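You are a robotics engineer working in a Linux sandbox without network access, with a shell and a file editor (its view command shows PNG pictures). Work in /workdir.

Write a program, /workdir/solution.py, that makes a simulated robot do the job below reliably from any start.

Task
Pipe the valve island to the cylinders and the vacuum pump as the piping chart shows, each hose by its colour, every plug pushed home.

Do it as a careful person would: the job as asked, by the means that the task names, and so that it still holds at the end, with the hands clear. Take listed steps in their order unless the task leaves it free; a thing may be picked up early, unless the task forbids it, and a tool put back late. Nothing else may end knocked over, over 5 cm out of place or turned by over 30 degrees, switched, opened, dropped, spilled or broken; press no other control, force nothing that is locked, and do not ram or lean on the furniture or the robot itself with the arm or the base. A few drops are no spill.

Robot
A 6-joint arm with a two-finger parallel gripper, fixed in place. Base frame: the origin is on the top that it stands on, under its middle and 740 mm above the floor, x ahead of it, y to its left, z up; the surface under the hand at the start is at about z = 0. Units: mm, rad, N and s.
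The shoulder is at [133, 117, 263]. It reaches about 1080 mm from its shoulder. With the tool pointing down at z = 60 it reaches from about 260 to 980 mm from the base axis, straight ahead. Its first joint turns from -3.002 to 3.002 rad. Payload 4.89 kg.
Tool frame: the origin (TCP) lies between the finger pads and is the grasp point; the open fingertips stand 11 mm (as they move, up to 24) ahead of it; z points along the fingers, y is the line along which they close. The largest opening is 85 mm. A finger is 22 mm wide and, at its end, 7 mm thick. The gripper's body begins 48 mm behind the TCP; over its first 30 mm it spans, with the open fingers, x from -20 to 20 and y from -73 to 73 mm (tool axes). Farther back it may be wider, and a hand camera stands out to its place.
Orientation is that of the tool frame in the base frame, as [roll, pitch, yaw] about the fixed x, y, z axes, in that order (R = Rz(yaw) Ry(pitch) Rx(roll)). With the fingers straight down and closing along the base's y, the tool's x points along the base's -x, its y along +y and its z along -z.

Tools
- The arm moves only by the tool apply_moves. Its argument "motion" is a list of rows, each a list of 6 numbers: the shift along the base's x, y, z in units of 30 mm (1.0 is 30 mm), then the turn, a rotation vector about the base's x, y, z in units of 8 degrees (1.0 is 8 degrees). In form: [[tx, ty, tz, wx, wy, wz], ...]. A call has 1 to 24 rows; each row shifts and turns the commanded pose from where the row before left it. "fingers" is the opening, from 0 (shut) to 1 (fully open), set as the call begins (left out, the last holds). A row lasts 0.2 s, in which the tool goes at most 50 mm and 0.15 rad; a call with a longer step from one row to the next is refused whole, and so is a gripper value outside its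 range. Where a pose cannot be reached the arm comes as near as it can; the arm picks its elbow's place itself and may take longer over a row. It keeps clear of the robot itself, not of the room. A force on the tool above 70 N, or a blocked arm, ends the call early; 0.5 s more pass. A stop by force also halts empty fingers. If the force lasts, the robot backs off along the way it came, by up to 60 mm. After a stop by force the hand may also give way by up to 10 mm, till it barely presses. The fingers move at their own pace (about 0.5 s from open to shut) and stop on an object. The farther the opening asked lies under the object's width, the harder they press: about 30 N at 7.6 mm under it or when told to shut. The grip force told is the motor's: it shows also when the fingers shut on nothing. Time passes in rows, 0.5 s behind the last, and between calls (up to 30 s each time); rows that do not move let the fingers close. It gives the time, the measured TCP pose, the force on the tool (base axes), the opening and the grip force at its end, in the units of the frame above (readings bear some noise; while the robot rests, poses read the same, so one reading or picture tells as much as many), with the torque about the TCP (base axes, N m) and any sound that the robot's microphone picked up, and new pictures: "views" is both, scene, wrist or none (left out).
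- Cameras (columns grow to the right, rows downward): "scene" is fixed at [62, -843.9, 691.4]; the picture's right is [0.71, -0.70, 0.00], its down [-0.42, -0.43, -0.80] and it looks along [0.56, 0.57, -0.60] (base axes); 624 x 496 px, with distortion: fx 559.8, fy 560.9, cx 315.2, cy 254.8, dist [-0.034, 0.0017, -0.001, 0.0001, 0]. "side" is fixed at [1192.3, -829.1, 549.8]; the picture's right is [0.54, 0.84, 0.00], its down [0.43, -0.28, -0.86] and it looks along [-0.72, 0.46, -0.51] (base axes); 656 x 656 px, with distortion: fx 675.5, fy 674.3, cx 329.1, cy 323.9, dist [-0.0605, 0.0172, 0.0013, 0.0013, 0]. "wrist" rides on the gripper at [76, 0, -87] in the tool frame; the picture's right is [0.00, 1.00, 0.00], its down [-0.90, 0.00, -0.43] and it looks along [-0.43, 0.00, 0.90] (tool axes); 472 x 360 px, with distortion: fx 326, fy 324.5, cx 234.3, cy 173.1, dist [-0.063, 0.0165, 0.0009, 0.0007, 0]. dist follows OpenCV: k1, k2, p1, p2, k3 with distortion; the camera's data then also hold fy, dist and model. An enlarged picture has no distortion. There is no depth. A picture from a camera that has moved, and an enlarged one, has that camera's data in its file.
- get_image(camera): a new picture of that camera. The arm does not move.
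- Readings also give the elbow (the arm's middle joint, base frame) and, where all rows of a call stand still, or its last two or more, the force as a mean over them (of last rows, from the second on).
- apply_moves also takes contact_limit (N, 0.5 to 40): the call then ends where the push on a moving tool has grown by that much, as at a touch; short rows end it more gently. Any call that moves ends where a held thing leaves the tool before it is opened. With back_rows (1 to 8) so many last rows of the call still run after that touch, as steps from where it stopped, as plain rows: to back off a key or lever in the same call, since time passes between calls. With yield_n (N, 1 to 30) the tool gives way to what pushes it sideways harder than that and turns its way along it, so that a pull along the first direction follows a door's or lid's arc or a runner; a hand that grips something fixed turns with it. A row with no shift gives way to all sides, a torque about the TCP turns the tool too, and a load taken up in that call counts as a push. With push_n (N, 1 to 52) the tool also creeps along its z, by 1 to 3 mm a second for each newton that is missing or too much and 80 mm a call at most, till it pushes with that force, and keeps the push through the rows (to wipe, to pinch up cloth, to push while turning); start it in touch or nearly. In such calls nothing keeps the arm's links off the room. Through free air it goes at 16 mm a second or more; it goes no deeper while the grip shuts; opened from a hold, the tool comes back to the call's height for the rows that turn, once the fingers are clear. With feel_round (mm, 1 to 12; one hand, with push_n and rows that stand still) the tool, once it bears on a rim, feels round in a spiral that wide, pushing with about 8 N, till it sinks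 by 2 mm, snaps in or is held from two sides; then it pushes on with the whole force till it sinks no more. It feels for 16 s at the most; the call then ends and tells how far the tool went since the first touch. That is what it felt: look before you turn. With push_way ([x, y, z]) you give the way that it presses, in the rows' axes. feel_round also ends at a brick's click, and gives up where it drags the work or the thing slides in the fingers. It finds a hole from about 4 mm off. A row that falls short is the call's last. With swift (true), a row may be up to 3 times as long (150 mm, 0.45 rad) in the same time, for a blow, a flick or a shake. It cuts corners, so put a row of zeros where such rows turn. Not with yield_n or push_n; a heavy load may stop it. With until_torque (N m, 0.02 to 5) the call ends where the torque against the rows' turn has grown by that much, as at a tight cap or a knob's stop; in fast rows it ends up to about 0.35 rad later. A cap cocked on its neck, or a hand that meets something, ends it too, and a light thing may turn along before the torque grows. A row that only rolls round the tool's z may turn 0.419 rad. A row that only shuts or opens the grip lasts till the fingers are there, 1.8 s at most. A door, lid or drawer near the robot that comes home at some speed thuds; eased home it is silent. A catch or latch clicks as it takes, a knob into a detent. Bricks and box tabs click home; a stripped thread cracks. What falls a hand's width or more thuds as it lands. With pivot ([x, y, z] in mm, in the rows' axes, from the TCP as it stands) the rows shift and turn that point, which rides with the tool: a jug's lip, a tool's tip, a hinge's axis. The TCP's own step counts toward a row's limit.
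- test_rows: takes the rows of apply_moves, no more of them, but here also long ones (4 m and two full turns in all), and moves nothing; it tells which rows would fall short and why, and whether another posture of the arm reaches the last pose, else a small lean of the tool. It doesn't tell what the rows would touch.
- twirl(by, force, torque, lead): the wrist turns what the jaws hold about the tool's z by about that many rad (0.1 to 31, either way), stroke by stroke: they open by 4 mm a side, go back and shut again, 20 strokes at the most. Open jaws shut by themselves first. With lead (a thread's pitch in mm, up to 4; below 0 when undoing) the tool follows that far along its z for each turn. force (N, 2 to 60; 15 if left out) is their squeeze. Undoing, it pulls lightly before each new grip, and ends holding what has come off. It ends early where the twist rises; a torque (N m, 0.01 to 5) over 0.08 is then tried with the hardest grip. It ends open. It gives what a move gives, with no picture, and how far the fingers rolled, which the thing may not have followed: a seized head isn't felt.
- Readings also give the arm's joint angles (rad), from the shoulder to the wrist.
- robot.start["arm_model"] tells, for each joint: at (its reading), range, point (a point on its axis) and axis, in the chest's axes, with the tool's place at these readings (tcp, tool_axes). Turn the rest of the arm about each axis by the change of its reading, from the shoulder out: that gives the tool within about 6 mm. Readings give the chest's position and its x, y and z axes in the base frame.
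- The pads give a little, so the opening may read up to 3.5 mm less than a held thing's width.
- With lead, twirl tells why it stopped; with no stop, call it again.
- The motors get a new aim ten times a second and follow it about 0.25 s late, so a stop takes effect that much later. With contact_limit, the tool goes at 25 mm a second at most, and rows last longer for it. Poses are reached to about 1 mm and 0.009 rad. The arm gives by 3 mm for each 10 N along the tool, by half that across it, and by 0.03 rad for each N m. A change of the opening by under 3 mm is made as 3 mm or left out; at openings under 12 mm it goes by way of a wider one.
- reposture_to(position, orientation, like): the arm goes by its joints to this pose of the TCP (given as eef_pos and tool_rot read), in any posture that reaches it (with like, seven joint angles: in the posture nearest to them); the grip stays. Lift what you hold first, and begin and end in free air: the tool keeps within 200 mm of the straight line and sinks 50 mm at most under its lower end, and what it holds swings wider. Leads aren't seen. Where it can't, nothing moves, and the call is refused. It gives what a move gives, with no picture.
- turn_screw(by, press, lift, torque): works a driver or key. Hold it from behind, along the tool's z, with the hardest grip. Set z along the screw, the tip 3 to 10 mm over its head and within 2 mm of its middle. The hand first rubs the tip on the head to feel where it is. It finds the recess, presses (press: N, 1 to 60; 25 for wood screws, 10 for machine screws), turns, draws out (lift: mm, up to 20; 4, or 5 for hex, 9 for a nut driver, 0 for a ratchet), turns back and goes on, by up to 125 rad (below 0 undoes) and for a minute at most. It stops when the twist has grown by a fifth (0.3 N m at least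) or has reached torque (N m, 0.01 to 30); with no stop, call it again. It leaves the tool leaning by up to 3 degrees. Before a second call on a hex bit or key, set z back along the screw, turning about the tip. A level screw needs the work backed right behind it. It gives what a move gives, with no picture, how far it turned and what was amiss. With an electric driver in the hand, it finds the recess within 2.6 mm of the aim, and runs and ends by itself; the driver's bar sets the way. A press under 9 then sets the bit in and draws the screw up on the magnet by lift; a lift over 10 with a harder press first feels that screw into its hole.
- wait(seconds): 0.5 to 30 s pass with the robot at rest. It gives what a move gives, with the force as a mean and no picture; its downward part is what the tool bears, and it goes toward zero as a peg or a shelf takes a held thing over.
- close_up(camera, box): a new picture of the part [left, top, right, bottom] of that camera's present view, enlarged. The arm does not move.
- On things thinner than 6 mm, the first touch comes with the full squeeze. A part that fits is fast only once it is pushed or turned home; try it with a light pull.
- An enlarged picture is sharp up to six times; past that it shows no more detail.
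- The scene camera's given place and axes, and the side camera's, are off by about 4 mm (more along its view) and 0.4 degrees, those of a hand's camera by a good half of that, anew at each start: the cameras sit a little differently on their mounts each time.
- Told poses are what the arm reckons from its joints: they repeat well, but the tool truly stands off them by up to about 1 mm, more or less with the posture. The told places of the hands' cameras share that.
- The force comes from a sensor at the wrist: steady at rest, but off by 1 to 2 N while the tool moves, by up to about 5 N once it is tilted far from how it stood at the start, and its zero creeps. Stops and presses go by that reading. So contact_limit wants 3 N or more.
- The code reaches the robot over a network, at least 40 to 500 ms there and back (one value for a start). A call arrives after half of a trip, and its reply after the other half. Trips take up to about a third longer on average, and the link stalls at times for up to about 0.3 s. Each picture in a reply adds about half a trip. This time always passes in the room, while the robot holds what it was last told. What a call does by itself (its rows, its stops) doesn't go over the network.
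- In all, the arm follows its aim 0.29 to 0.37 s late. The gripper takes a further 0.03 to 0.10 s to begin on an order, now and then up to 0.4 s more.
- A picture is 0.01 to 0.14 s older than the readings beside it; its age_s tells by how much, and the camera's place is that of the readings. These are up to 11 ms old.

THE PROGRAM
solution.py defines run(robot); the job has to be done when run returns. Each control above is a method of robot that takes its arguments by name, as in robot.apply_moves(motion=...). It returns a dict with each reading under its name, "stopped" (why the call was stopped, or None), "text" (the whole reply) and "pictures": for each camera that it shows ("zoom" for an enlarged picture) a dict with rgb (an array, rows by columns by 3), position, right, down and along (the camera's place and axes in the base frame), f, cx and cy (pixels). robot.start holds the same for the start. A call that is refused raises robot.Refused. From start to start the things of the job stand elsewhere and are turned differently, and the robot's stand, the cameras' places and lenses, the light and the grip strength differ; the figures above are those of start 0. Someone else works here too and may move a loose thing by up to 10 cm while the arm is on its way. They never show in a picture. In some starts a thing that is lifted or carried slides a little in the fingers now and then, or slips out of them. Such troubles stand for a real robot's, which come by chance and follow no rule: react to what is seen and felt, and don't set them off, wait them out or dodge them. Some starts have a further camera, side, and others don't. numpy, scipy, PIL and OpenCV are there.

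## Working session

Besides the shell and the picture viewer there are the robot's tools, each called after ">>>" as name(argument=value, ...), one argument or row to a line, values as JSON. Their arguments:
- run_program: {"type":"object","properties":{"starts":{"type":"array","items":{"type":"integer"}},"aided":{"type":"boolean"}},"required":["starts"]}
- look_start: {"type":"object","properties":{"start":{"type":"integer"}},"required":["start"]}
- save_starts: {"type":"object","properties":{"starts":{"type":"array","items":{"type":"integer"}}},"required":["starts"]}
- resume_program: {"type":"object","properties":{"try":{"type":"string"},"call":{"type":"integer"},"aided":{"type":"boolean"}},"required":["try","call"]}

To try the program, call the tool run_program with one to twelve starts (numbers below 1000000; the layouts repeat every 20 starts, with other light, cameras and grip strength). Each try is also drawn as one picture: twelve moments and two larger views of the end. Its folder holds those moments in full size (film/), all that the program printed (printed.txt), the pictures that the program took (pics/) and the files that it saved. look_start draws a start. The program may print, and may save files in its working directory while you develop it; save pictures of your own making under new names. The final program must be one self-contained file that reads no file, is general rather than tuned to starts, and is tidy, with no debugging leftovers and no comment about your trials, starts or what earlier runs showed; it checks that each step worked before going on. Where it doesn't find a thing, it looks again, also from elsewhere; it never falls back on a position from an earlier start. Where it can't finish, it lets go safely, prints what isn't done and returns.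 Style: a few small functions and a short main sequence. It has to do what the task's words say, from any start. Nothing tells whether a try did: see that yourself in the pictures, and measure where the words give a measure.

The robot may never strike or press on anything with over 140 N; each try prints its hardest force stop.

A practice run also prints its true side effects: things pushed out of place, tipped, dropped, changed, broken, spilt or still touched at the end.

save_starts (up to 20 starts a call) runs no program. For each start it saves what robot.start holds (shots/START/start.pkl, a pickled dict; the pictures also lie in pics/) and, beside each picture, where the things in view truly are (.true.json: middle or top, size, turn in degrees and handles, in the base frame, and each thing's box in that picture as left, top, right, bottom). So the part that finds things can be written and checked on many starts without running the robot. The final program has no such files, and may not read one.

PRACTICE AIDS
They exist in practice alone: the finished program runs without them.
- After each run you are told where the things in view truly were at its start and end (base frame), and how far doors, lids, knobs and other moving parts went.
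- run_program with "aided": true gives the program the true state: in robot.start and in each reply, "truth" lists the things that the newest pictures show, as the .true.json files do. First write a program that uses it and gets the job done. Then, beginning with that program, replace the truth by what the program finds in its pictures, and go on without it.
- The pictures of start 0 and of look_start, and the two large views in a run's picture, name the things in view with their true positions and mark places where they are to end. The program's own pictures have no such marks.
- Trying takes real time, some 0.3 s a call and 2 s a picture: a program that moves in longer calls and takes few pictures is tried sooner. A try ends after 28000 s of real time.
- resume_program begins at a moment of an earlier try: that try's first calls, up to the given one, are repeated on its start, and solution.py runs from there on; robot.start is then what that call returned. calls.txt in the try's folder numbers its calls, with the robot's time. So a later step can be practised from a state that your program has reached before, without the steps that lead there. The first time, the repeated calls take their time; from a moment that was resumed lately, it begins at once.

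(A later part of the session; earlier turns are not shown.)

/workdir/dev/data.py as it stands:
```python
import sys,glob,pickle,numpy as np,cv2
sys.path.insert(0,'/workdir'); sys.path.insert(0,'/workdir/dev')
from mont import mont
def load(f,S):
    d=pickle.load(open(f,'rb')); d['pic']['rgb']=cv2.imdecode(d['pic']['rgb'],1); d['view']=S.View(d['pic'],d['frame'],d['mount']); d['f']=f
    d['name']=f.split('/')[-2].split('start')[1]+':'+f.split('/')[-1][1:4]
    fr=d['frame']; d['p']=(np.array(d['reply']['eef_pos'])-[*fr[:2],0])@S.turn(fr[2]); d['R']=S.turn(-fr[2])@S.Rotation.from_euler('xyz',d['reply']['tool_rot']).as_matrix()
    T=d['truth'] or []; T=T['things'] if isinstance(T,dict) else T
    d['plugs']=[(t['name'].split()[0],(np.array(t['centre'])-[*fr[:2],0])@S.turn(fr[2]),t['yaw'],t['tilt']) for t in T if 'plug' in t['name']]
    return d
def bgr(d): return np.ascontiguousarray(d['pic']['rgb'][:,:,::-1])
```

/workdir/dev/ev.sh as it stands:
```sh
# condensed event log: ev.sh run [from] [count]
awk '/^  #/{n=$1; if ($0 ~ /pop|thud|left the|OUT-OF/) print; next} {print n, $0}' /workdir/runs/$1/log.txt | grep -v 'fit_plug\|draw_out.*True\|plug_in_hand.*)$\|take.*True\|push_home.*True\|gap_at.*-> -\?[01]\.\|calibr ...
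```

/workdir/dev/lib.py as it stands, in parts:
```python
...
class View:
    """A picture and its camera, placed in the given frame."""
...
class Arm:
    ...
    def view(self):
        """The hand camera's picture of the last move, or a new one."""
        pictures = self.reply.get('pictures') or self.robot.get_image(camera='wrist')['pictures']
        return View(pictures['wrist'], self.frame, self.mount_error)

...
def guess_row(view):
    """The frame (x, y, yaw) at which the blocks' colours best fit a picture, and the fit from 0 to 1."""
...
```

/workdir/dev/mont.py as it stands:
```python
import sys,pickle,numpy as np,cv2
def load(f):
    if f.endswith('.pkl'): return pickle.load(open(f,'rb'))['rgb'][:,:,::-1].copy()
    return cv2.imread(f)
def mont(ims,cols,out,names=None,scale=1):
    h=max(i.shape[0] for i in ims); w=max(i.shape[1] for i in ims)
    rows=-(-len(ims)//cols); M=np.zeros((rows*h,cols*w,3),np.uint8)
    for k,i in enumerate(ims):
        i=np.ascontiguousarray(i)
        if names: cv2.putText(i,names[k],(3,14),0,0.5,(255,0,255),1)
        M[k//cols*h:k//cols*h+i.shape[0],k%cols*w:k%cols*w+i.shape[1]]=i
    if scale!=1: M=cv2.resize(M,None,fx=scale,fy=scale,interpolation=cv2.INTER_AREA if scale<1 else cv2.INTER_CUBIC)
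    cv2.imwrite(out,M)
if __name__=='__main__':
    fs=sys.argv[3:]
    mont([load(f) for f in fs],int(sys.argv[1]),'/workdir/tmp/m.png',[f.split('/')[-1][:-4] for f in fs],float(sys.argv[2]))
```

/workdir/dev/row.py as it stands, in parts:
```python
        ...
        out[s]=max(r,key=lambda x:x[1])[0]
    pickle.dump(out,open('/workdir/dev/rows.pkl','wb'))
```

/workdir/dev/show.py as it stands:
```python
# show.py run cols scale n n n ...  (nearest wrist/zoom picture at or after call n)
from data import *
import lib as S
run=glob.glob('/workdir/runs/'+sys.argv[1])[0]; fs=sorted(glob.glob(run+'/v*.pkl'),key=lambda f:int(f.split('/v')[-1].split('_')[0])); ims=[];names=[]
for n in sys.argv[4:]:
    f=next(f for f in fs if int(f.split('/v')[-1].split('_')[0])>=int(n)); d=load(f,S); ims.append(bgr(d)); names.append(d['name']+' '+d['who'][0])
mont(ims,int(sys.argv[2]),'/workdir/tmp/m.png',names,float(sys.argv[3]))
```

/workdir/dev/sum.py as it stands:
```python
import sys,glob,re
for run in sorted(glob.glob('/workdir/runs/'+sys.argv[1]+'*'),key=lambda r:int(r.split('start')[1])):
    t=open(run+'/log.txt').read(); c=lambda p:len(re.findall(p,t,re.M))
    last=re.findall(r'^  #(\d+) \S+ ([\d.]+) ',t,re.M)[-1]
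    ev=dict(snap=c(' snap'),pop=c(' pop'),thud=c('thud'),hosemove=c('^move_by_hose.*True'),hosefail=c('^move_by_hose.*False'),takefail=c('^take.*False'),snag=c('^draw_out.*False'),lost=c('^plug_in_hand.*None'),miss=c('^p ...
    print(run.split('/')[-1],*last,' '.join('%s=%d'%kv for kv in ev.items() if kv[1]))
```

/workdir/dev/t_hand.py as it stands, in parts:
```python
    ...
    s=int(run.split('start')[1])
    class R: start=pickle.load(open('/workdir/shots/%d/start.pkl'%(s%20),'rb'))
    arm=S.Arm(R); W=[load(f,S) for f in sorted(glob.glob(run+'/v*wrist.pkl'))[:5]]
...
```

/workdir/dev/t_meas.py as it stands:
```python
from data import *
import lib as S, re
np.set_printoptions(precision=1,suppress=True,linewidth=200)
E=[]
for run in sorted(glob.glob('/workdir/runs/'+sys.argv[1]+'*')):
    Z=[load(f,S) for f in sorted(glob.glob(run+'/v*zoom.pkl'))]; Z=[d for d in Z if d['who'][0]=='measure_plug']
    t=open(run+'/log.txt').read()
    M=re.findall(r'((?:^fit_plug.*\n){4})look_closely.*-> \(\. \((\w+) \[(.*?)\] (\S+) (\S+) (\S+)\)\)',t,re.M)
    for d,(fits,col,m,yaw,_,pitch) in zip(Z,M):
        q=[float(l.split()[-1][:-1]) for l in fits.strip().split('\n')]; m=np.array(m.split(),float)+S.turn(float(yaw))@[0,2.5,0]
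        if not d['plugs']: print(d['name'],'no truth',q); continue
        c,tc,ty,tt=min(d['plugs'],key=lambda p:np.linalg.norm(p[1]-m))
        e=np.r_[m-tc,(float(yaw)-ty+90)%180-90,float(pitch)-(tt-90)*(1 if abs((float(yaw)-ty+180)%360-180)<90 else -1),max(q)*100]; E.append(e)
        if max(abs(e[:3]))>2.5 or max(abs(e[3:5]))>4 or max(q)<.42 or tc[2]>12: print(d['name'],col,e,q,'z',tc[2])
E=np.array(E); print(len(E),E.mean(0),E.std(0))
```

>>> run_program(
  starts=[13,16,1,8,18,14],
  aided=true,
)

```text
start 13: the program ran to its end; ended at 549 s after 281 calls; force stops 0; side effects: none; picture: runs/009_start13/film.png
truly, at the start (base frame, mm): blue air hose middle [226.0, -347.0, 4.0]; blue hose plug middle [198.0, -228.0, 9.0], turned -6.0 degrees; blue hose plug middle [278.0, -236.0, 9.0], turned -6.0 degrees; red air hose middle [478.0, -460.0, 6.0]; red hose plug middle [473.0, -334.0, 9.0], turned -16.0 degrees; red hose plug middle [556.0, -367.0, 10.0], turned -20.0 degrees; green air hose middle [539.0, -360.0, 4.0]; green hose plug middle [486.0, -247.0, 9.0], turned 7.0 degrees; green hose plug middle [566.0, -242.0, 9.0], turned 7.0 degrees; yellow air hose middle [729.0, -366.0, 4.0]; yellow hose plug middle [658.0, -266.0, 9.0], turned 16.0 degrees; yellow hose plug middle [735.0, -243.0, 9.0], turned 16.0 degrees; black air hose middle [845.0, -448.0, 4.0]; black hose plug middle [794.0, -337.0, 9.0], turned 6.0 degrees; black hose plug middle [873.0, -329.0, 9.0], turned 6.0 degrees; piping chart middle [438.0, 42.0, 133.0], turned 7.0 degrees
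truly, at the end (base frame, mm): blue air hose middle [393.0, -303.0, 29.0]; blue hose plug middle [280.0, -202.0, 50.0], turned 0.0 degrees; blue hose plug middle [505.0, -202.0, 50.0], turned -1.0 degrees; red air hose middle [409.0, -315.0, 31.0]; red hose plug middle [360.0, -202.0, 50.0], turned 0.0 degrees; red hose plug middle [460.0, -202.0, 50.0], turned 0.0 degrees; green air hose middle [662.0, -313.0, 26.0]; green hose plug middle [595.0, -202.0, 50.0], turned 0.0 degrees; green hose plug middle [730.0, -202.0, 49.0], turned 0.0 degrees; yellow air hose middle [675.0, -300.0, 35.0]; yellow hose plug middle [551.0, -202.0, 50.0], turned 1.0 degrees; yellow hose plug middle [800.0, -202.0, 50.0], turned 0.0 degrees; black air hose middle [760.0, -303.0, 37.0]; black hose plug middle [640.0, -202.0, 50.0], turned 1.0 degrees; black hose plug middle [880.0, -202.0, 50.0], turned -1.0 degrees; piping chart middle [493.0, 25.0, 133.0], turned 7.0 degrees

start 16: the program ran to its end; ended at 438 s after 227 calls; force stops 0; side effects: none; picture: runs/009_start16/film.png
truly, at the start (base frame, mm): blue air hose middle [277.0, -440.0, 4.0]; blue hose plug middle [175.0, -371.0, 9.0], turned 37.0 degrees; blue hose plug middle [239.0, -323.0, 9.0], turned 37.0 degrees; red air hose middle [474.0, -495.0, 4.0]; red hose plug middle [371.0, -434.0, 9.0], turned 38.0 degrees; red hose plug middle [426.0, -380.0, 9.0], turned 41.0 degrees; green air hose middle [526.0, -478.0, 8.0]; green hose plug middle [525.0, -358.0, 10.0], turned -20.0 degrees; green hose plug middle [598.0, -378.0, 10.0], turned -17.0 degrees; yellow air hose middle [703.0, -448.0, 4.0]; yellow hose plug middle [659.0, -334.0, 9.0], turned 2.0 degrees; yellow hose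 plug middle [739.0, -332.0, 9.0], turned 2.0 degrees; black air hose middle [886.0, -536.0, 4.0]; black hose plug middle [833.0, -426.0, 9.0], turned 7.0 degrees; black hose plug middle [913.0, -417.0, 9.0], turned 7.0 degrees; piping chart middle [553.0, -38.0, 133.0], turned 3.0 degrees
truly, at the end (base frame, mm): blue air hose middle [393.0, -405.0, 35.0]; blue hose plug middle [280.0, -302.0, 50.0], turned 0.0 degrees; blue hose plug middle [505.0, -302.0, 50.0], turned -1.0 degrees; red air hose middle [410.0, -414.0, 27.0]; red hose plug middle [360.0, -302.0, 50.0], turned 0.0 degrees; red hose plug middle [460.0, -302.0, 50.0], turned 0.0 degrees; green air hose middle [662.0, -413.0, 27.0]; green hose plug middle [595.0, -302.0, 50.0], turned 0.0 degrees; green hose plug middle [730.0, -302.0, 50.0], turned -1.0 degrees; yellow air hose middle [675.0, -400.0, 35.0]; yellow hose plug middle [550.0, -302.0, 50.0], turned 1.0 degrees; yellow hose plug middle [800.0, -302.0, 50.0], turned -1.0 degrees; black air hose middle [759.0, -403.0, 37.0]; black hose plug middle [640.0, -302.0, 50.0], turned 0.0 degrees; black hose plug middle [880.0, -302.0, 50.0], turned -1.0 degrees; piping chart middle [553.0, -38.0, 133.0], turned 3.0 degrees

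start 1: the program ran to its end; ended at 489 s after 243 calls; force stops 0; side effects: none; picture: runs/009_start1/film.png
truly, at the start (base frame, mm): blue air hose middle [189.0, -409.0, 4.0]; blue hose plug middle [212.0, -289.0, 9.0], turned -30.0 degrees; blue hose plug middle [281.0, -329.0, 9.0], turned -30.0 degrees; red air hose middle [343.0, -362.0, 4.0]; red hose plug middle [311.0, -244.0, 9.0], turned -4.0 degrees; red hose plug middle [391.0, -249.0, 9.0], turned -4.0 degrees; green air hose middle [516.0, -389.0, 4.0]; green hose plug middle [521.0, -267.0, 9.0], turned -21.0 degrees; green hose plug middle [596.0, -296.0, 9.0], turned -21.0 degrees; yellow air hose middle [731.0, -398.0, 4.0]; yellow hose plug middle [682.0, -286.0, 9.0], turned 5.0 degrees; yellow hose plug middle [762.0, -279.0, 9.0], turned 5.0 degrees; black air hose middle [856.0, -373.0, 4.0]; black hose plug middle [821.0, -256.0, 9.0], turned -2.0 degrees; black hose plug middle [901.0, -259.0, 9.0], turned -2.0 degrees; piping chart middle [509.0, 56.0, 133.0], turned -4.0 degrees
truly, at the end (base frame, mm): blue air hose middle [393.0, -304.0, 31.0]; blue hose plug middle [280.0, -202.0, 50.0], turned 1.0 degrees; blue hose plug middle [505.0, -202.0, 50.0], turned -1.0 degrees; red air hose middle [410.0, -315.0, 32.0]; red hose plug middle [360.0, -202.0, 50.0], turned 0.0 degrees; red hose plug middle [460.0, -202.0, 50.0], turned 0.0 degrees; green air hose middle [663.0, -313.0, 27.0]; green hose plug middle [595.0, -202.0, 50.0], turned 0.0 degrees; green hose plug middle [730.0, -202.0, 50.0], turned 0.0 degrees; yellow air hose middle [675.0, -301.0, 35.0]; yellow hose plug middle [551.0, -202.0, 50.0], turned 2.0 degrees; yellow hose plug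 middle [800.0, -202.0, 50.0], turned -1.0 degrees; black air hose middle [759.0, -303.0, 37.0]; black hose plug middle [640.0, -202.0, 50.0], turned 1.0 degrees; black hose plug middle [880.0, -202.0, 50.0], turned -1.0 degrees

start 8: the program ran to its end; ended at 500 s after 244 calls; force stops 0; side effects: none; picture: runs/009_start8/film.png
truly, at the start (base frame, mm): blue air hose middle [259.0, -435.0, 4.0]; blue hose plug middle [260.0, -313.0, 9.0], turned -19.0 degrees; blue hose plug middle [335.0, -339.0, 9.0], turned -19.0 degrees; red air hose middle [443.0, -356.0, 4.0]; red hose plug middle [402.0, -240.0, 9.0], turned 0.0 degrees; red hose plug middle [482.0, -240.0, 9.0], turned 0.0 degrees; green air hose middle [566.0, -384.0, 4.0]; green hose plug middle [551.0, -262.0, 9.0], turned -12.0 degrees; green hose plug middle [629.0, -279.0, 9.0], turned -12.0 degrees; yellow air hose middle [761.0, -403.0, 4.0]; yellow hose plug middle [685.0, -307.0, 9.0], turned 20.0 degrees; yellow hose plug middle [760.0, -281.0, 9.0], turned 20.0 degrees; black air hose middle [927.0, -435.0, 4.0]; black hose plug middle [830.0, -360.0, 9.0], turned 33.0 degrees; black hose plug middle [897.0, -317.0, 9.0], turned 33.0 degrees; piping chart middle [450.0, 73.0, 133.0], turned -3.0 degrees
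truly, at the end (base frame, mm): blue air hose middle [393.0, -303.0, 30.0]; blue hose plug middle [280.0, -202.0, 50.0], turned 0.0 degrees; blue hose plug middle [505.0, -202.0, 50.0], turned 0.0 degrees; red air hose middle [409.0, -315.0, 32.0]; red hose plug middle [360.0, -202.0, 50.0], turned 0.0 degrees; red hose plug middle [460.0, -202.0, 50.0], turned 0.0 degrees; green air hose middle [662.0, -313.0, 26.0]; green hose plug middle [595.0, -202.0, 50.0], turned 0.0 degrees; green hose plug middle [730.0, -202.0, 49.0], turned 0.0 degrees; yellow air hose middle [674.0, -301.0, 35.0]; yellow hose plug middle [550.0, -202.0, 50.0], turned 1.0 degrees; yellow hose plug middle [800.0, -202.0, 50.0], turned -1.0 degrees; black air hose middle [759.0, -303.0, 37.0]; black hose plug middle [640.0, -202.0, 50.0], turned 0.0 degrees; black hose plug middle [880.0, -202.0, 50.0], turned 0.0 degrees

start 18: the program ran to its end; ended at 511 s after 215 calls; force stops 0; side effects: none; picture: runs/009_start18/film.png
truly, at the start (base frame, mm): blue air hose middle [239.0, -392.0, 4.0]; blue hose plug middle [173.0, -288.0, 9.0], turned 13.0 degrees; blue hose plug middle [251.0, -270.0, 9.0], turned 13.0 degrees; red air hose middle [428.0, -446.0, 4.0]; red hose plug middle [352.0, -351.0, 9.0], turned 19.0 degrees; red hose plug middle [428.0, -324.0, 10.0], turned 20.0 degrees; green air hose middle [474.0, -385.0, 6.0]; green hose plug middle [483.0, -264.0, 9.0], turned -22.0 degrees; green hose plug middle [544.0, -287.0, 9.0], turned -17.0 degrees; yellow air hose middle [633.0, -405.0, 4.0]; yellow hose plug middle [637.0, -283.0, 9.0], turned -21.0 degrees; yellow hose plug middle [712.0, -311.0, 9.0], turned -21.0 degrees; black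 air hose middle [768.0, -438.0, 4.0]; black hose plug middle [777.0, -316.0, 9.0], turned -23.0 degrees; black hose plug middle [851.0, -348.0, 9.0], turned -23.0 degrees
truly, at the end (base frame, mm): blue air hose middle [344.0, -303.0, 30.0]; blue hose plug middle [230.0, -202.0, 50.0], turned 1.0 degrees; blue hose plug middle [455.0, -202.0, 50.0], turned 0.0 degrees; red air hose middle [359.0, -315.0, 31.0]; red hose plug middle [310.0, -202.0, 50.0], turned 0.0 degrees; red hose plug middle [410.0, -202.0, 50.0], turned 0.0 degrees; green air hose middle [612.0, -313.0, 26.0]; green hose plug middle [545.0, -202.0, 50.0], turned 0.0 degrees; green hose plug middle [680.0, -202.0, 49.0], turned -1.0 degrees; yellow air hose middle [625.0, -300.0, 35.0]; yellow hose plug middle [500.0, -202.0, 50.0], turned 1.0 degrees; yellow hose plug middle [750.0, -202.0, 50.0], turned 0.0 degrees; black air hose middle [709.0, -303.0, 37.0]; black hose plug middle [590.0, -202.0, 50.0], turned 1.0 degrees; black hose plug middle [830.0, -202.0, 50.0], turned -1.0 degrees; piping chart middle [589.0, 56.0, 133.0], turned -8.0 degrees

start 14: the program ran to its end; ended at 513 s after 231 calls; force stops 0; side effects: none; picture: runs/009_start14/film.png
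truly, at the start (base frame, mm): blue air hose middle [210.0, -520.0, 4.0]; blue hose plug middle [220.0, -398.0, 9.0], turned -24.0 degrees; blue hose plug middle [293.0, -430.0, 9.0], turned -24.0 degrees; red air hose middle [333.0, -469.0, 4.0]; red hose plug middle [365.0, -350.0, 9.0], turned -35.0 degrees; red hose plug middle [430.0, -396.0, 9.0], turned -35.0 degrees; green air hose middle [536.0, -471.0, 4.0]; green hose plug middle [552.0, -349.0, 9.0], turned -27.0 degrees; green hose plug middle [624.0, -385.0, 9.0], turned -27.0 degrees; yellow air hose middle [751.0, -462.0, 4.0]; yellow hose plug middle [701.0, -350.0, 9.0], turned 5.0 degrees; yellow hose plug middle [780.0, -343.0, 9.0], turned 5.0 degrees; black air hose middle [852.0, -477.0, 4.0]; black hose plug middle [861.0, -355.0, 9.0], turned -23.0 degrees; black hose plug middle [935.0, -386.0, 9.0], turned -23.0 degrees
truly, at the end (base frame, mm): blue air hose middle [393.0, -405.0, 34.0]; blue hose plug middle [280.0, -302.0, 50.0], turned 0.0 degrees; blue hose plug middle [505.0, -302.0, 50.0], turned -1.0 degrees; red air hose middle [413.0, -414.0, 27.0]; red hose plug middle [360.0, -302.0, 50.0], turned 0.0 degrees; red hose plug middle [460.0, -302.0, 50.0], turned 0.0 degrees; green air hose middle [662.0, -413.0, 26.0]; green hose plug middle [595.0, -302.0, 50.0], turned 0.0 degrees; green hose plug middle [730.0, -302.0, 49.0], turned -1.0 degrees; yellow air hose middle [675.0, -401.0, 35.0]; yellow hose plug middle [551.0, -302.0, 50.0], turned 2.0 degrees; yellow hose plug middle [800.0, -302.0, 50.0], turned -1.0 degrees; black air hose middle [760.0, -403.0, 37.0]; black hose plug middle [640.0, -302.0, 50.0], turned 1.0 degrees; black hose plug middle [880.0, -302.0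, 50.0], turned -1.0 degrees; piping chart middle [618.0, -40.0, 133.0], turned 0.0 degrees
```

```bash
cd /workdir/dev; python sum.py 009; python t_meas.py 009
```

```text
009_start1 243 489.3 snap=10 hosemove=1 hosefail=1 takefail=1 insp=1
009_start8 244 499.9 snap=10 hosemove=2 hosefail=1 takefail=1 snag=1 insp=1
009_start13 281 548.9 snap=10 hosemove=2 hosefail=3 takefail=3 insp=1 unseen=1
009_start14 231 512.7 snap=10 hosemove=1 insp=1
009_start16 227 437.6 snap=10 hosemove=1 hosefail=1 takefail=1 insp=1 unseen=2
009_start18 215 510.8 snap=10 hosemove=1 insp=1
1:034 green [-1.7 -2.  -1.   2.   0.  40. ] [0.4, 0.27, 0.23, 0.24] z 10.0
1:106 yellow [ 0.1  0.2  0.   0.   0.  41. ] [0.41, 0.38, 0.29, 0.25] z 9.0
1:136 yellow [-1. -2. -1.  1.  0. 30.] [0.3, 0.28, 0.24, 0.27] z 10.0
1:187 blue [ 0.  -1.8 -1.   1.   0.  40. ] [0.4, 0.36, 0.22, 0.23] z 10.0
13:144 yellow [ 0.8  2.5 -1.  -1.   0.  37. ] [0.37, 0.34, 0.31, 0.27] z 10.000000000000002
13:174 yellow [ 0.2  1.  -1.   0.   0.  34. ] [0.34, 0.31, 0.24, 0.28] z 10.000000000000002
14:124 yellow [-1.  -0.9 -1.   0.   0.  32. ] [0.32, 0.29, 0.23, 0.3] z 10.0
14:175 blue [-1.4  0.4 -1.   1.   0.  37. ] [0.37, 0.34, 0.2, 0.22] z 10.0
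16:070 red [-0.7 -1.6 -1.   3.   0.  40. ] [0.4, 0.26, 0.23, 0.26] z 10.0
16:171 blue [-0.7 -1.9 -1.   1.   0.  37. ] [0.37, 0.3, 0.21, 0.23] z 10.0
18:072 red [-0.1 -2.8 -1.  -0.1  1.5 48. ] [0.48, 0.44, 0.27, 0.23] z 10.0
18:108 yellow [ -6.6 -12.9  -1.    1.    0.   28. ] [0.26, 0.28, 0.26, 0.26] z 10.0
8:034 green [-0.7 -2.1 -1.   2.   0.  40. ] [0.4, 0.37, 0.25, 0.26] z 10.000000000000002
8:106 yellow [ 1.2 -0.2 -0.  -2.   0.  40. ] [0.4, 0.34, 0.3, 0.24] z 9.000000000000002
8:121 yellow [ 0.8  0.2 -1.   1.   0.  39. ] [0.39, 0.36, 0.27, 0.25] z 10.000000000000002
8:135 yellow [-0.3 -1.  -1.   1.   0.  30. ] [0.3, 0.27, 0.24, 0.27] z 10.000000000000002
8:150 yellow [ 1.7  1.9 -2.   1.   8.  41. ] [0.41, 0.38, 0.32, 0.24] z 11.000000000000002
8:186 blue [-0.1 -2.9 -1.   0.   0.  40. ] [0.4, 0.36, 0.25, 0.24] z 10.000000000000002
71 [-0.  -0.8 -0.8  0.2  1.3 45.3] [1.  2.  0.5 0.7 1.1 6.2]
```

```bash
cd /workdir; for s in 1 8 13 16; do echo "--- $s"; grep -A9 -B3 '^plan_hose_grip' runs/009_start$s/log.txt | grep -v 'fit_plug\|plan_body\|^--\|^take\|survey\|put_down' | sed -E 's/plan_hose_grip.*->/hosegrip/; s/look_closely.*->/look/; s/move_by_hose\///; s/ +/ /g; s/: the force on the tool//; s/move_by_hose.*->/hosemove/' | cut -c1-140; done; cd dev; python show.py 009_start13 3 0.9 118 131 143 158 173 186
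```

```text
--- 1
look (. (yellow [212.6 -24.4 9. ] -30 0.91 0.00))
hosegrip ([ 158.7 -131.3 25.4 -21. 10. 0. ] -21 [-25.2 9.7 0. ])
 #109 take 212.1 [ 133.2 -121.2 90.2 -21.2 10.2 -0.3] F [0.4, 0.0, 0.2] w 16.0 
 #110 take 216.8 [ 158.5 -131.5 26. -20.8 9.9 0. ] F [-0.2, 0.2, 3.3] w 16.0 
 #111 take 218.3 [ 158.5 -131.7 25.7 -20.8 9.7 0. ] F [-0.4, 0.4, 3.0] w 0.0 
 #112 take 219.5 [ 158.3 -131.6 26. -20.8 9.7 0. ] F [-0.8, 0.0, 2.0] w 15.5 
 #113 take 221.5 [ 158.3 -131.7 85.5 -20.8 9.7 0. ] F [0.0, -0.1, -0.2] w 16.0 
hosemove False
look (. (yellow [169.5 -35.4 9. ] -30 0.77 0.00))
hosegrip ([139.3 -87.6 25.4 -30. 10. 0. ] -30 [0. 0. 0.])
 #139 take 260.7 [139.5 -88.1 91. -29.8 9.9 -0.1] F [-0.1, -0.6, -0.1] w 16.0 
 #140 take 264.6 [139.2 -87.8 26.1 -30. 9.9 -0.1] F [0.6, 0.0, 0.9] w 16.0 stopped in row 5 
 #141 take 265.8 [139.1 -87.8 26.1 -30. 9.9 -0.1] F [0.7, -0.1, 0.5] w 5.2 
 #142 draw_out 271.2 [ 128.9 -124.8 97.8 -30. 9.9 -0.1] F [0.4, 0.1, -0.6] w 5.2 
draw_out (. [-10. -36.9 0. ]) -> True
--- 8
look (. (yellow [210.9 -24.5 9. ] -30 0.93 0.00))
hosegrip ([ 150.7 -145.3 25.4 -27. 10. 0. ] -27 [0. 0. 0.])
 #109 take 214.2 [ 151. -145.4 89.3 -27.3 9.9 0.1] F [1.0, 0.7, -0.5] w 16.3 
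 #110 take 217.9 [ 150.8 -145.5 25.9 -27.3 9.9 0.1] F [0.9, 0.3, -0.4] w 16.3 
 #111 take 219.1 [ 150.8 -145.3 25.9 -26.8 9.9 0.1] F [0.1, -0.4, -0.1] w 5.3 
 #112 draw_out 220.8 [ 149.4 -150.2 33. -26.9 9.9 0. ] F [-0.4, -1.3, -0.7] w 5.3 stopped in row 2 
draw_out (. [ -9.1 -48.3 0. ]) -> False
look (. (yellow [216.5 -23.1 9. ] -30 0.92 0.00))
hosegrip ([ 166. -114.9 25.4 -18. 10. 0. ] -18 [-25.7 8.3 0. ])
 #124 take 242.1 [ 139.7 -107.7 90.4 -18.1 10.4 -0.1] F [0.9, 0.8, -0.6] w 16.3 
 #125 take 246.8 [ 166.4 -114.9 25.7 -18.1 9.9 0. ] F [0.7, 0.2, 2.8] w 16.0 
 #126 take 248.0 [ 166.2 -114.9 25.4 -18.2 9.9 0. ] F [-0.1, 0.4, 2.1] w 0.0 
 #127 take 249.2 [ 166.5 -115.1 25.7 -18.1 9.8 -0.1] F [1.3, 0.5, 3.1] w 16.0 
 #128 take 251.2 [ 166.6 -114.7 84.7 -18.2 9.9 0. ] F [0.4, -0.1, -0.7] w 16.0 
hosemove False
look (. (yellow [169.4 -32.2 9. ] -30 0.72 0.00))
hosegrip ([139.2 -84.4 25.4 -30. 10. 0. ] -30 [0. 0. 0.])
 #138 take 265.2 [139.1 -84.2 89.4 -30. 9.9 0.1] F [1.0, -0.4, -0.8] w 16.0 
 #139 take 269.0 [139.2 -84.6 25.8 -30. 9.9 0.1] F [0.3, -0.1, 1.3] w 15.6 
 #140 take 270.2 [139.2 -84.6 25.7 -30. 9.9 0.1] F [0.4, -0.2, 0.1] w 4.9 
 #141 draw_out 275.8 [ 129.2 -124.5 97.6 -30. 9.9 0.1] F [0.0, 0.1, -1.7] w 4.9 
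draw_out (. [-10. -40.2 0. ]) -> True
--- 13
look (. (red [ 92.2 -170.8 9. ] -71.69 0.97 -1.40))
hosegrip ([ 33.5 -183.6 25.4 -80.7 10. 0. ] -80.69 [0. 0. 0.])
 #73 take 140.6 [ 32.8 -183.9 90.3 -80.8 9.8 0. ] F [0.6, 0.8, 1.5] w 16.4 
 #74 take 144.4 [ 33.5 -183.3 26.6 -80.8 9.9 0. ] F [0.8, 0.5, 1.9] w 16.4 stopped in row 5 
 #75 take 145.6 [ 33.5 -183.3 26.6 -80.8 9.9 0. ] F [0.3, 0.5, 0.9] w 4.4 
 #76 draw_out 150.2 [ 13.2 -186.6 98.5 -80.8 9.9 0. ] F [-0.7, 0.4, 0.3] w 4.4 
draw_out (. [-19.7 -3.2 0. ]) -> True
 #120 look_closely/look_at 240.0 [170.5 -82.4 99.3 -15.2 29.8 0.1] F [-0.3, 0.6, 0.4] w 85.3 
look (. (yellow [186.8 -27.1 9. ] -15 0 0.00))
hosegrip ([165.3 -93.9 25.4 -21. 10. 0. ] -21 [-25.2 9.7 0. ])
 #123 take 243.6 [139.9 -84.5 90.7 -20.4 10.2 -0.1] F [0.1, 0.7, -0.1] w 16.4 
 #124 take 248.0 [165.3 -93.9 32.3 -21.3 9.9 0.1] F [-1.8, 0.8, 1.9] w 16.1 stopped in row 5 
 #125 take 249.2 [165.2 -93.9 32.3 -21.3 10. 0.1] F [-0.8, 0.7, 0.8] w 0.0 
 #126 take 250.3 [164.8 -93.5 32.2 -21.3 10. 0.1] F [-1.6, 1.7, 0.8] w 15.6 
 #127 take 252.3 [164.4 -94. 91.6 -21.3 10. 0.1] F [-0.3, 0.5, 0.7] w 16.1 
hosemove False
look (. (yellow [204.1 -26.5 9.5] -23.03 0.92 2.29))
hosegrip ([174.9 -90.4 25.4 -26. 10. 0. ] -26.03 [ 24.3 -11.8 0. ])
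 #135 take 262.2 [ 199.5 -102.7 91.2 -26.3 10.2 -0.1] F [-0.3, 0.6, 0.2] w 16.4 
 #136 take 266.9 [176. -90.8 30.9 -26.2 9.7 0.2] F [0.5, 0.2, 2.4] w 16.1 stopped in row 5 
 #137 take 268.1 [175.8 -91.2 30. -26.2 9.7 0.2] F [-0.2, -0.1, 1.2] w 0.0 
 #138 take 269.2 [176.1 -91.3 30.3 -26.2 9.8 0.2] F [1.3, 0.0, 1.3] w 15.6 
 #139 take 271.2 [175.6 -90.7 90.4 -26.2 9.7 0.2] F [-0.1, 0.9, 0.1] w 16.1 
hosemove False
look (. (yellow [207.4 -23.8 9. ] -36 0.91 0.00))
hosegrip ([161.9 -90. 25.4 -36. 10. 0. ] -36 [-21.8 15.9 0. ])
 #147 take 281.4 [139.9 -74.2 90.1 -36.2 9.8 -0.2] F [0.5, 0.3, 0.8] w 16.4 
 #148 take 286.1 [162.2 -90.2 29.1 -36.1 9.9 -0.4] F [-1.3, 1.5, 7.3] w 16.1 
 #149 take 287.2 [162.2 -90.5 26.6 -36.2 10. 0.1] F [-0.8, 0.4, 2.9] w 0.0 
 #150 take 288.4 [162. -90.4 26.9 -36.2 10. -0. ] F [-1.0, 1.6, 4.1] w 15.6 
 #151 take 290.3 [162.6 -90. 85.4 -36.2 10. 0.1] F [-0.2, 0.8, 0.5] w 16.1 
hosemove False
look (. (yellow [167. -32.3 9. ] -30 0.81 0.00))
hosegrip ([137.5 -84.9 25.4 -30. 10. 0. ] -30 [0. 0. 0.])
 #177 take 327.3 [137.3 -84.8 89.8 -30.4 9.8 -0.2] F [0.2, 0.8, 0.0] w 16.1 
 #178 take 331.1 [138.2 -85.2 26.7 -29.9 9.9 0.3] F [-1.4, 2.1, 5.3] w 16.1 
 #179 take 332.2 [138.4 -85.3 26.6 -29.8 9.9 0.1] F [0.3, -0.2, 5.5] w 4.7 
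 #180 draw_out 337.7 [ 127.5 -124.4 97.2 -29.9 9.9 0.3] F [0.3, 0.5, 0.4] w 4.7 
draw_out (. [-10. -40.1 0. ]) -> True
--- 16
 #105 look_closely/look_at 194.8 [173.6 -81. 99.9 -18.1 29.8 -0.2] F [-0.9, 1.0, -0.1] w 84.8 
look (. (yellow [189.9 -25.5 9. ] -18 0 0.00))
hosegrip ([165.4 -91.3 25.4 -24. 10. 0. ] -24 [-24.7 11. 0. ])
 #108 take 197.8 [140.6 -80.6 90.2 -24. 10.4 0. ] F [-0.5, 0.7, -0.4] w 16.3 
 #109 take 202.3 [165. -91.1 31.3 -24. 10. 0.3] F [-2.1, 1.4, 1.2] w 16.1 stopped in row 5 
 #110 take 203.4 [164.9 -91.1 31.3 -24. 10. 0.3] F [-1.4, 0.6, -0.1] w 0.0 
 #111 take 204.6 [164.7 -90.9 31.3 -24. 10. 0.2] F [-2.0, 1.8, 0.1] w 15.6 
 #112 take 206.5 [165.2 -90.8 91.3 -24. 10. 0.2] F [-1.1, 0.8, -0.9] w 16.1 
hosemove False
 #120 look_closely/look_at 217.0 [154.7 -79.3 99.8 -32.7 29.8 -0.1] F [-0.7, 0.1, -0.4] w 85.2 
look (. (yellow [184.8 -30.5 9. ] -33 0 0.00))
hosegrip ([145.9 -89.1 25.4 -33. 10. 0. ] -33 [0. 0. 0.])
 #123 take 219.7 [145.6 -89.8 90.6 -33.3 9.9 -0. ] F [-0.5, 1.4, -0.4] w 16.1 
 #124 take 223.3 [146. -88.7 25.8 -33.3 9.8 -0. ] F [-1.6, 2.3, 3.2] w 16.1 
 #125 take 224.4 [146.4 -88.9 25.8 -32.8 9.9 0.1] F [-0.2, -0.5, 2.2] w 5.2 
 #126 draw_out 229.9 [ 135.2 -130.5 96.9 -32.8 10. 0.3] F [-0.3, 0.4, -1.0] w 5.2 
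draw_out (. [-10.9 -41.2 0. ]) -> True
```

View /workdir/tmp/m.png

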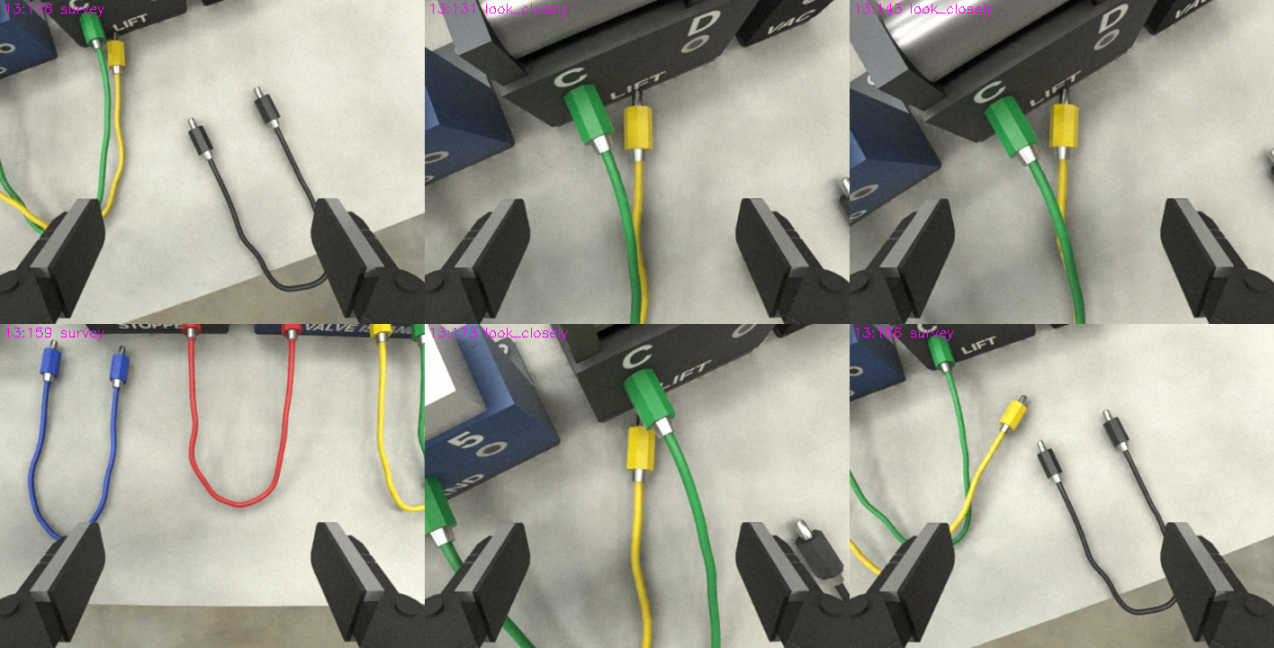

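```bash
cd /workdir/dev; ls ../shots/3 ../shots/3/pics; cat > /tmp/a.py <<'E'
import sys; sys.path.insert(0,'/workdir/dev')
from data import *
import lib as S, json
from itertools import permutations
from functools import lru_cache
X=S.PORT_X; H=dict(green='4C',red='B1',yellow='3D',blue='A2',black='5E')
rows=pickle.load(open('rows.pkl','rb'))
def leg(p):
    q=[v for v in H.values() if p in v][0].replace(p,''); t=np.linspace(0,np.pi/2,20); sp=X[q]-X[p]
    return np.c_[X[p]+sp/2*(1-np.cos(t)),-30-(205-.18*abs(sp))*np.sin(t)]
def shade(pl,used): return sum(np.clip((45-np.linalg.norm(leg(p)-pl,axis=1).min())/25,0,1) for p in used)
for s in range(20):
    P={}
    for f in glob.glob('/workdir/shots/%d/pics/*.true.json'%s):
        T=json.load(open(f)); T=T['things'] if isinstance(T,dict) else T
        for t in T:
            if 'plug' in t['name']: P.setdefault(t['name'].split()[0],set()).add(tuple(t['centre'][:2]))
    st=pickle.load(open('/workdir/shots/%d/start.pkl'%s,'rb')); fr,_=S.guess_row(S.View(st['pictures']['scene']))
    o=np.array([round(fr[0]/50)*50,round((fr[1]+40)/50)*50-40]); P={c:np.array(sorted(v))-o for c,v in P.items()}
    if any(len(P.get(c,[]))<2 for c in H): print(s,'incomplete'); continue
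    def twin(c,i): p=P[c][1-i].copy(); p[0]=np.clip(p[0],X[H[c][i]]-200,X[H[c][i]]+200); return p
    def cost(c,i,used): return shade(P[c][i],used)+shade(twin(c,i),used+H[c][i])
    def tr(order,cur=False):
        u='';t=0
        for c in order:
            i=int(P[c][:,0].mean()<np.mean([X[p] for p in H[c]]))
            t+=cost(c,i,u) if cur else min(cost(c,0,u),cost(c,1,u)); u+=H[c]
        return t
    @lru_cache(None)
    def dp(used):
        opts=[shade(twin(c,1-i) if H[c][1-i] in used else P[c][i],used)+dp(frozenset(used|{H[c][i]})) for c in H for i in (0,1) if H[c][i] not in used]
        return min(opts,default=0)
    b=min(permutations(H),key=tr)
    print(s,'now %.1f  fixed+choice %.1f  best %.1f  dp %.1f'%(tr(H,1),tr(H),tr(b),dp(frozenset())),b)
E
python /tmp/a.py
```

```text
../shots/3:
pics
start.pkl

../shots/3/pics:
000_scene.json
000_scene.png
000_scene.true.json
000_side.json
000_side.png
000_side.true.json
000_wrist.json
000_wrist.png
000_wrist.true.json
0 now 1.3  fixed+choice 1.0  best 1.0  dp 0.5 ('green', 'red', 'yellow', 'blue', 'black')
1 now 1.8  fixed+choice 1.3  best 1.1  dp 0.7 ('green', 'red', 'blue', 'black', 'yellow')
2 now 1.2  fixed+choice 0.8  best 0.8  dp 0.4 ('green', 'red', 'yellow', 'blue', 'black')
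3 now 3.5  fixed+choice 2.9  best 1.6  dp 1.2 ('red', 'black', 'green', 'yellow', 'blue')
4 now 2.2  fixed+choice 2.2  best 1.7  dp 1.6 ('red', 'yellow', 'green', 'blue', 'black')
5 now 1.6  fixed+choice 0.7  best 0.7  dp 0.7 ('green', 'red', 'yellow', 'blue', 'black')
6 now 1.4  fixed+choice 0.8  best 0.6  dp 0.4 ('green', 'red', 'blue', 'black', 'yellow')
7 now 1.9  fixed+choice 1.9  best 1.8  dp 0.8 ('red', 'yellow', 'green', 'blue', 'black')
8 now 1.6  fixed+choice 1.2  best 1.2  dp 0.4 ('green', 'red', 'yellow', 'blue', 'black')
9 now 1.8  fixed+choice 1.1  best 0.8  dp 0.8 ('red', 'green', 'yellow', 'blue', 'black')
10 now 3.1  fixed+choice 3.1  best 1.6  dp 1.6 ('yellow', 'green', 'blue', 'red', 'black')
11 now 1.6  fixed+choice 1.5  best 1.5  dp 0.7 ('green', 'red', 'yellow', 'blue', 'black')
12 now 1.2  fixed+choice 1.2  best 1.2  dp 0.5 ('green', 'red', 'yellow', 'blue', 'black')
13 now 1.7  fixed+choice 1.7  best 1.7  dp 0.7 ('green', 'red', 'yellow', 'blue', 'black')
14 now 1.6  fixed+choice 0.7  best 0.7  dp 0.7 ('green', 'red', 'yellow', 'blue', 'black')
15 now 1.7  fixed+choice 1.0  best 1.0  dp 1.0 ('green', 'red', 'yellow', 'blue', 'black')
16 now 1.0  fixed+choice 1.0  best 1.0  dp 0.0 ('green', 'red', 'yellow', 'blue', 'black')
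17 now 2.7  fixed+choice 2.7  best 1.0  dp 0.1 ('yellow', 'green', 'blue', 'red', 'black')
18 now 0.9  fixed+choice 0.4  best 0.4  dp 0.3 ('green', 'red', 'yellow', 'blue', 'black')
19 now 1.0  fixed+choice 1.0  best 1.0  dp 0.0 ('green', 'red', 'yellow', 'blue', 'black')
```

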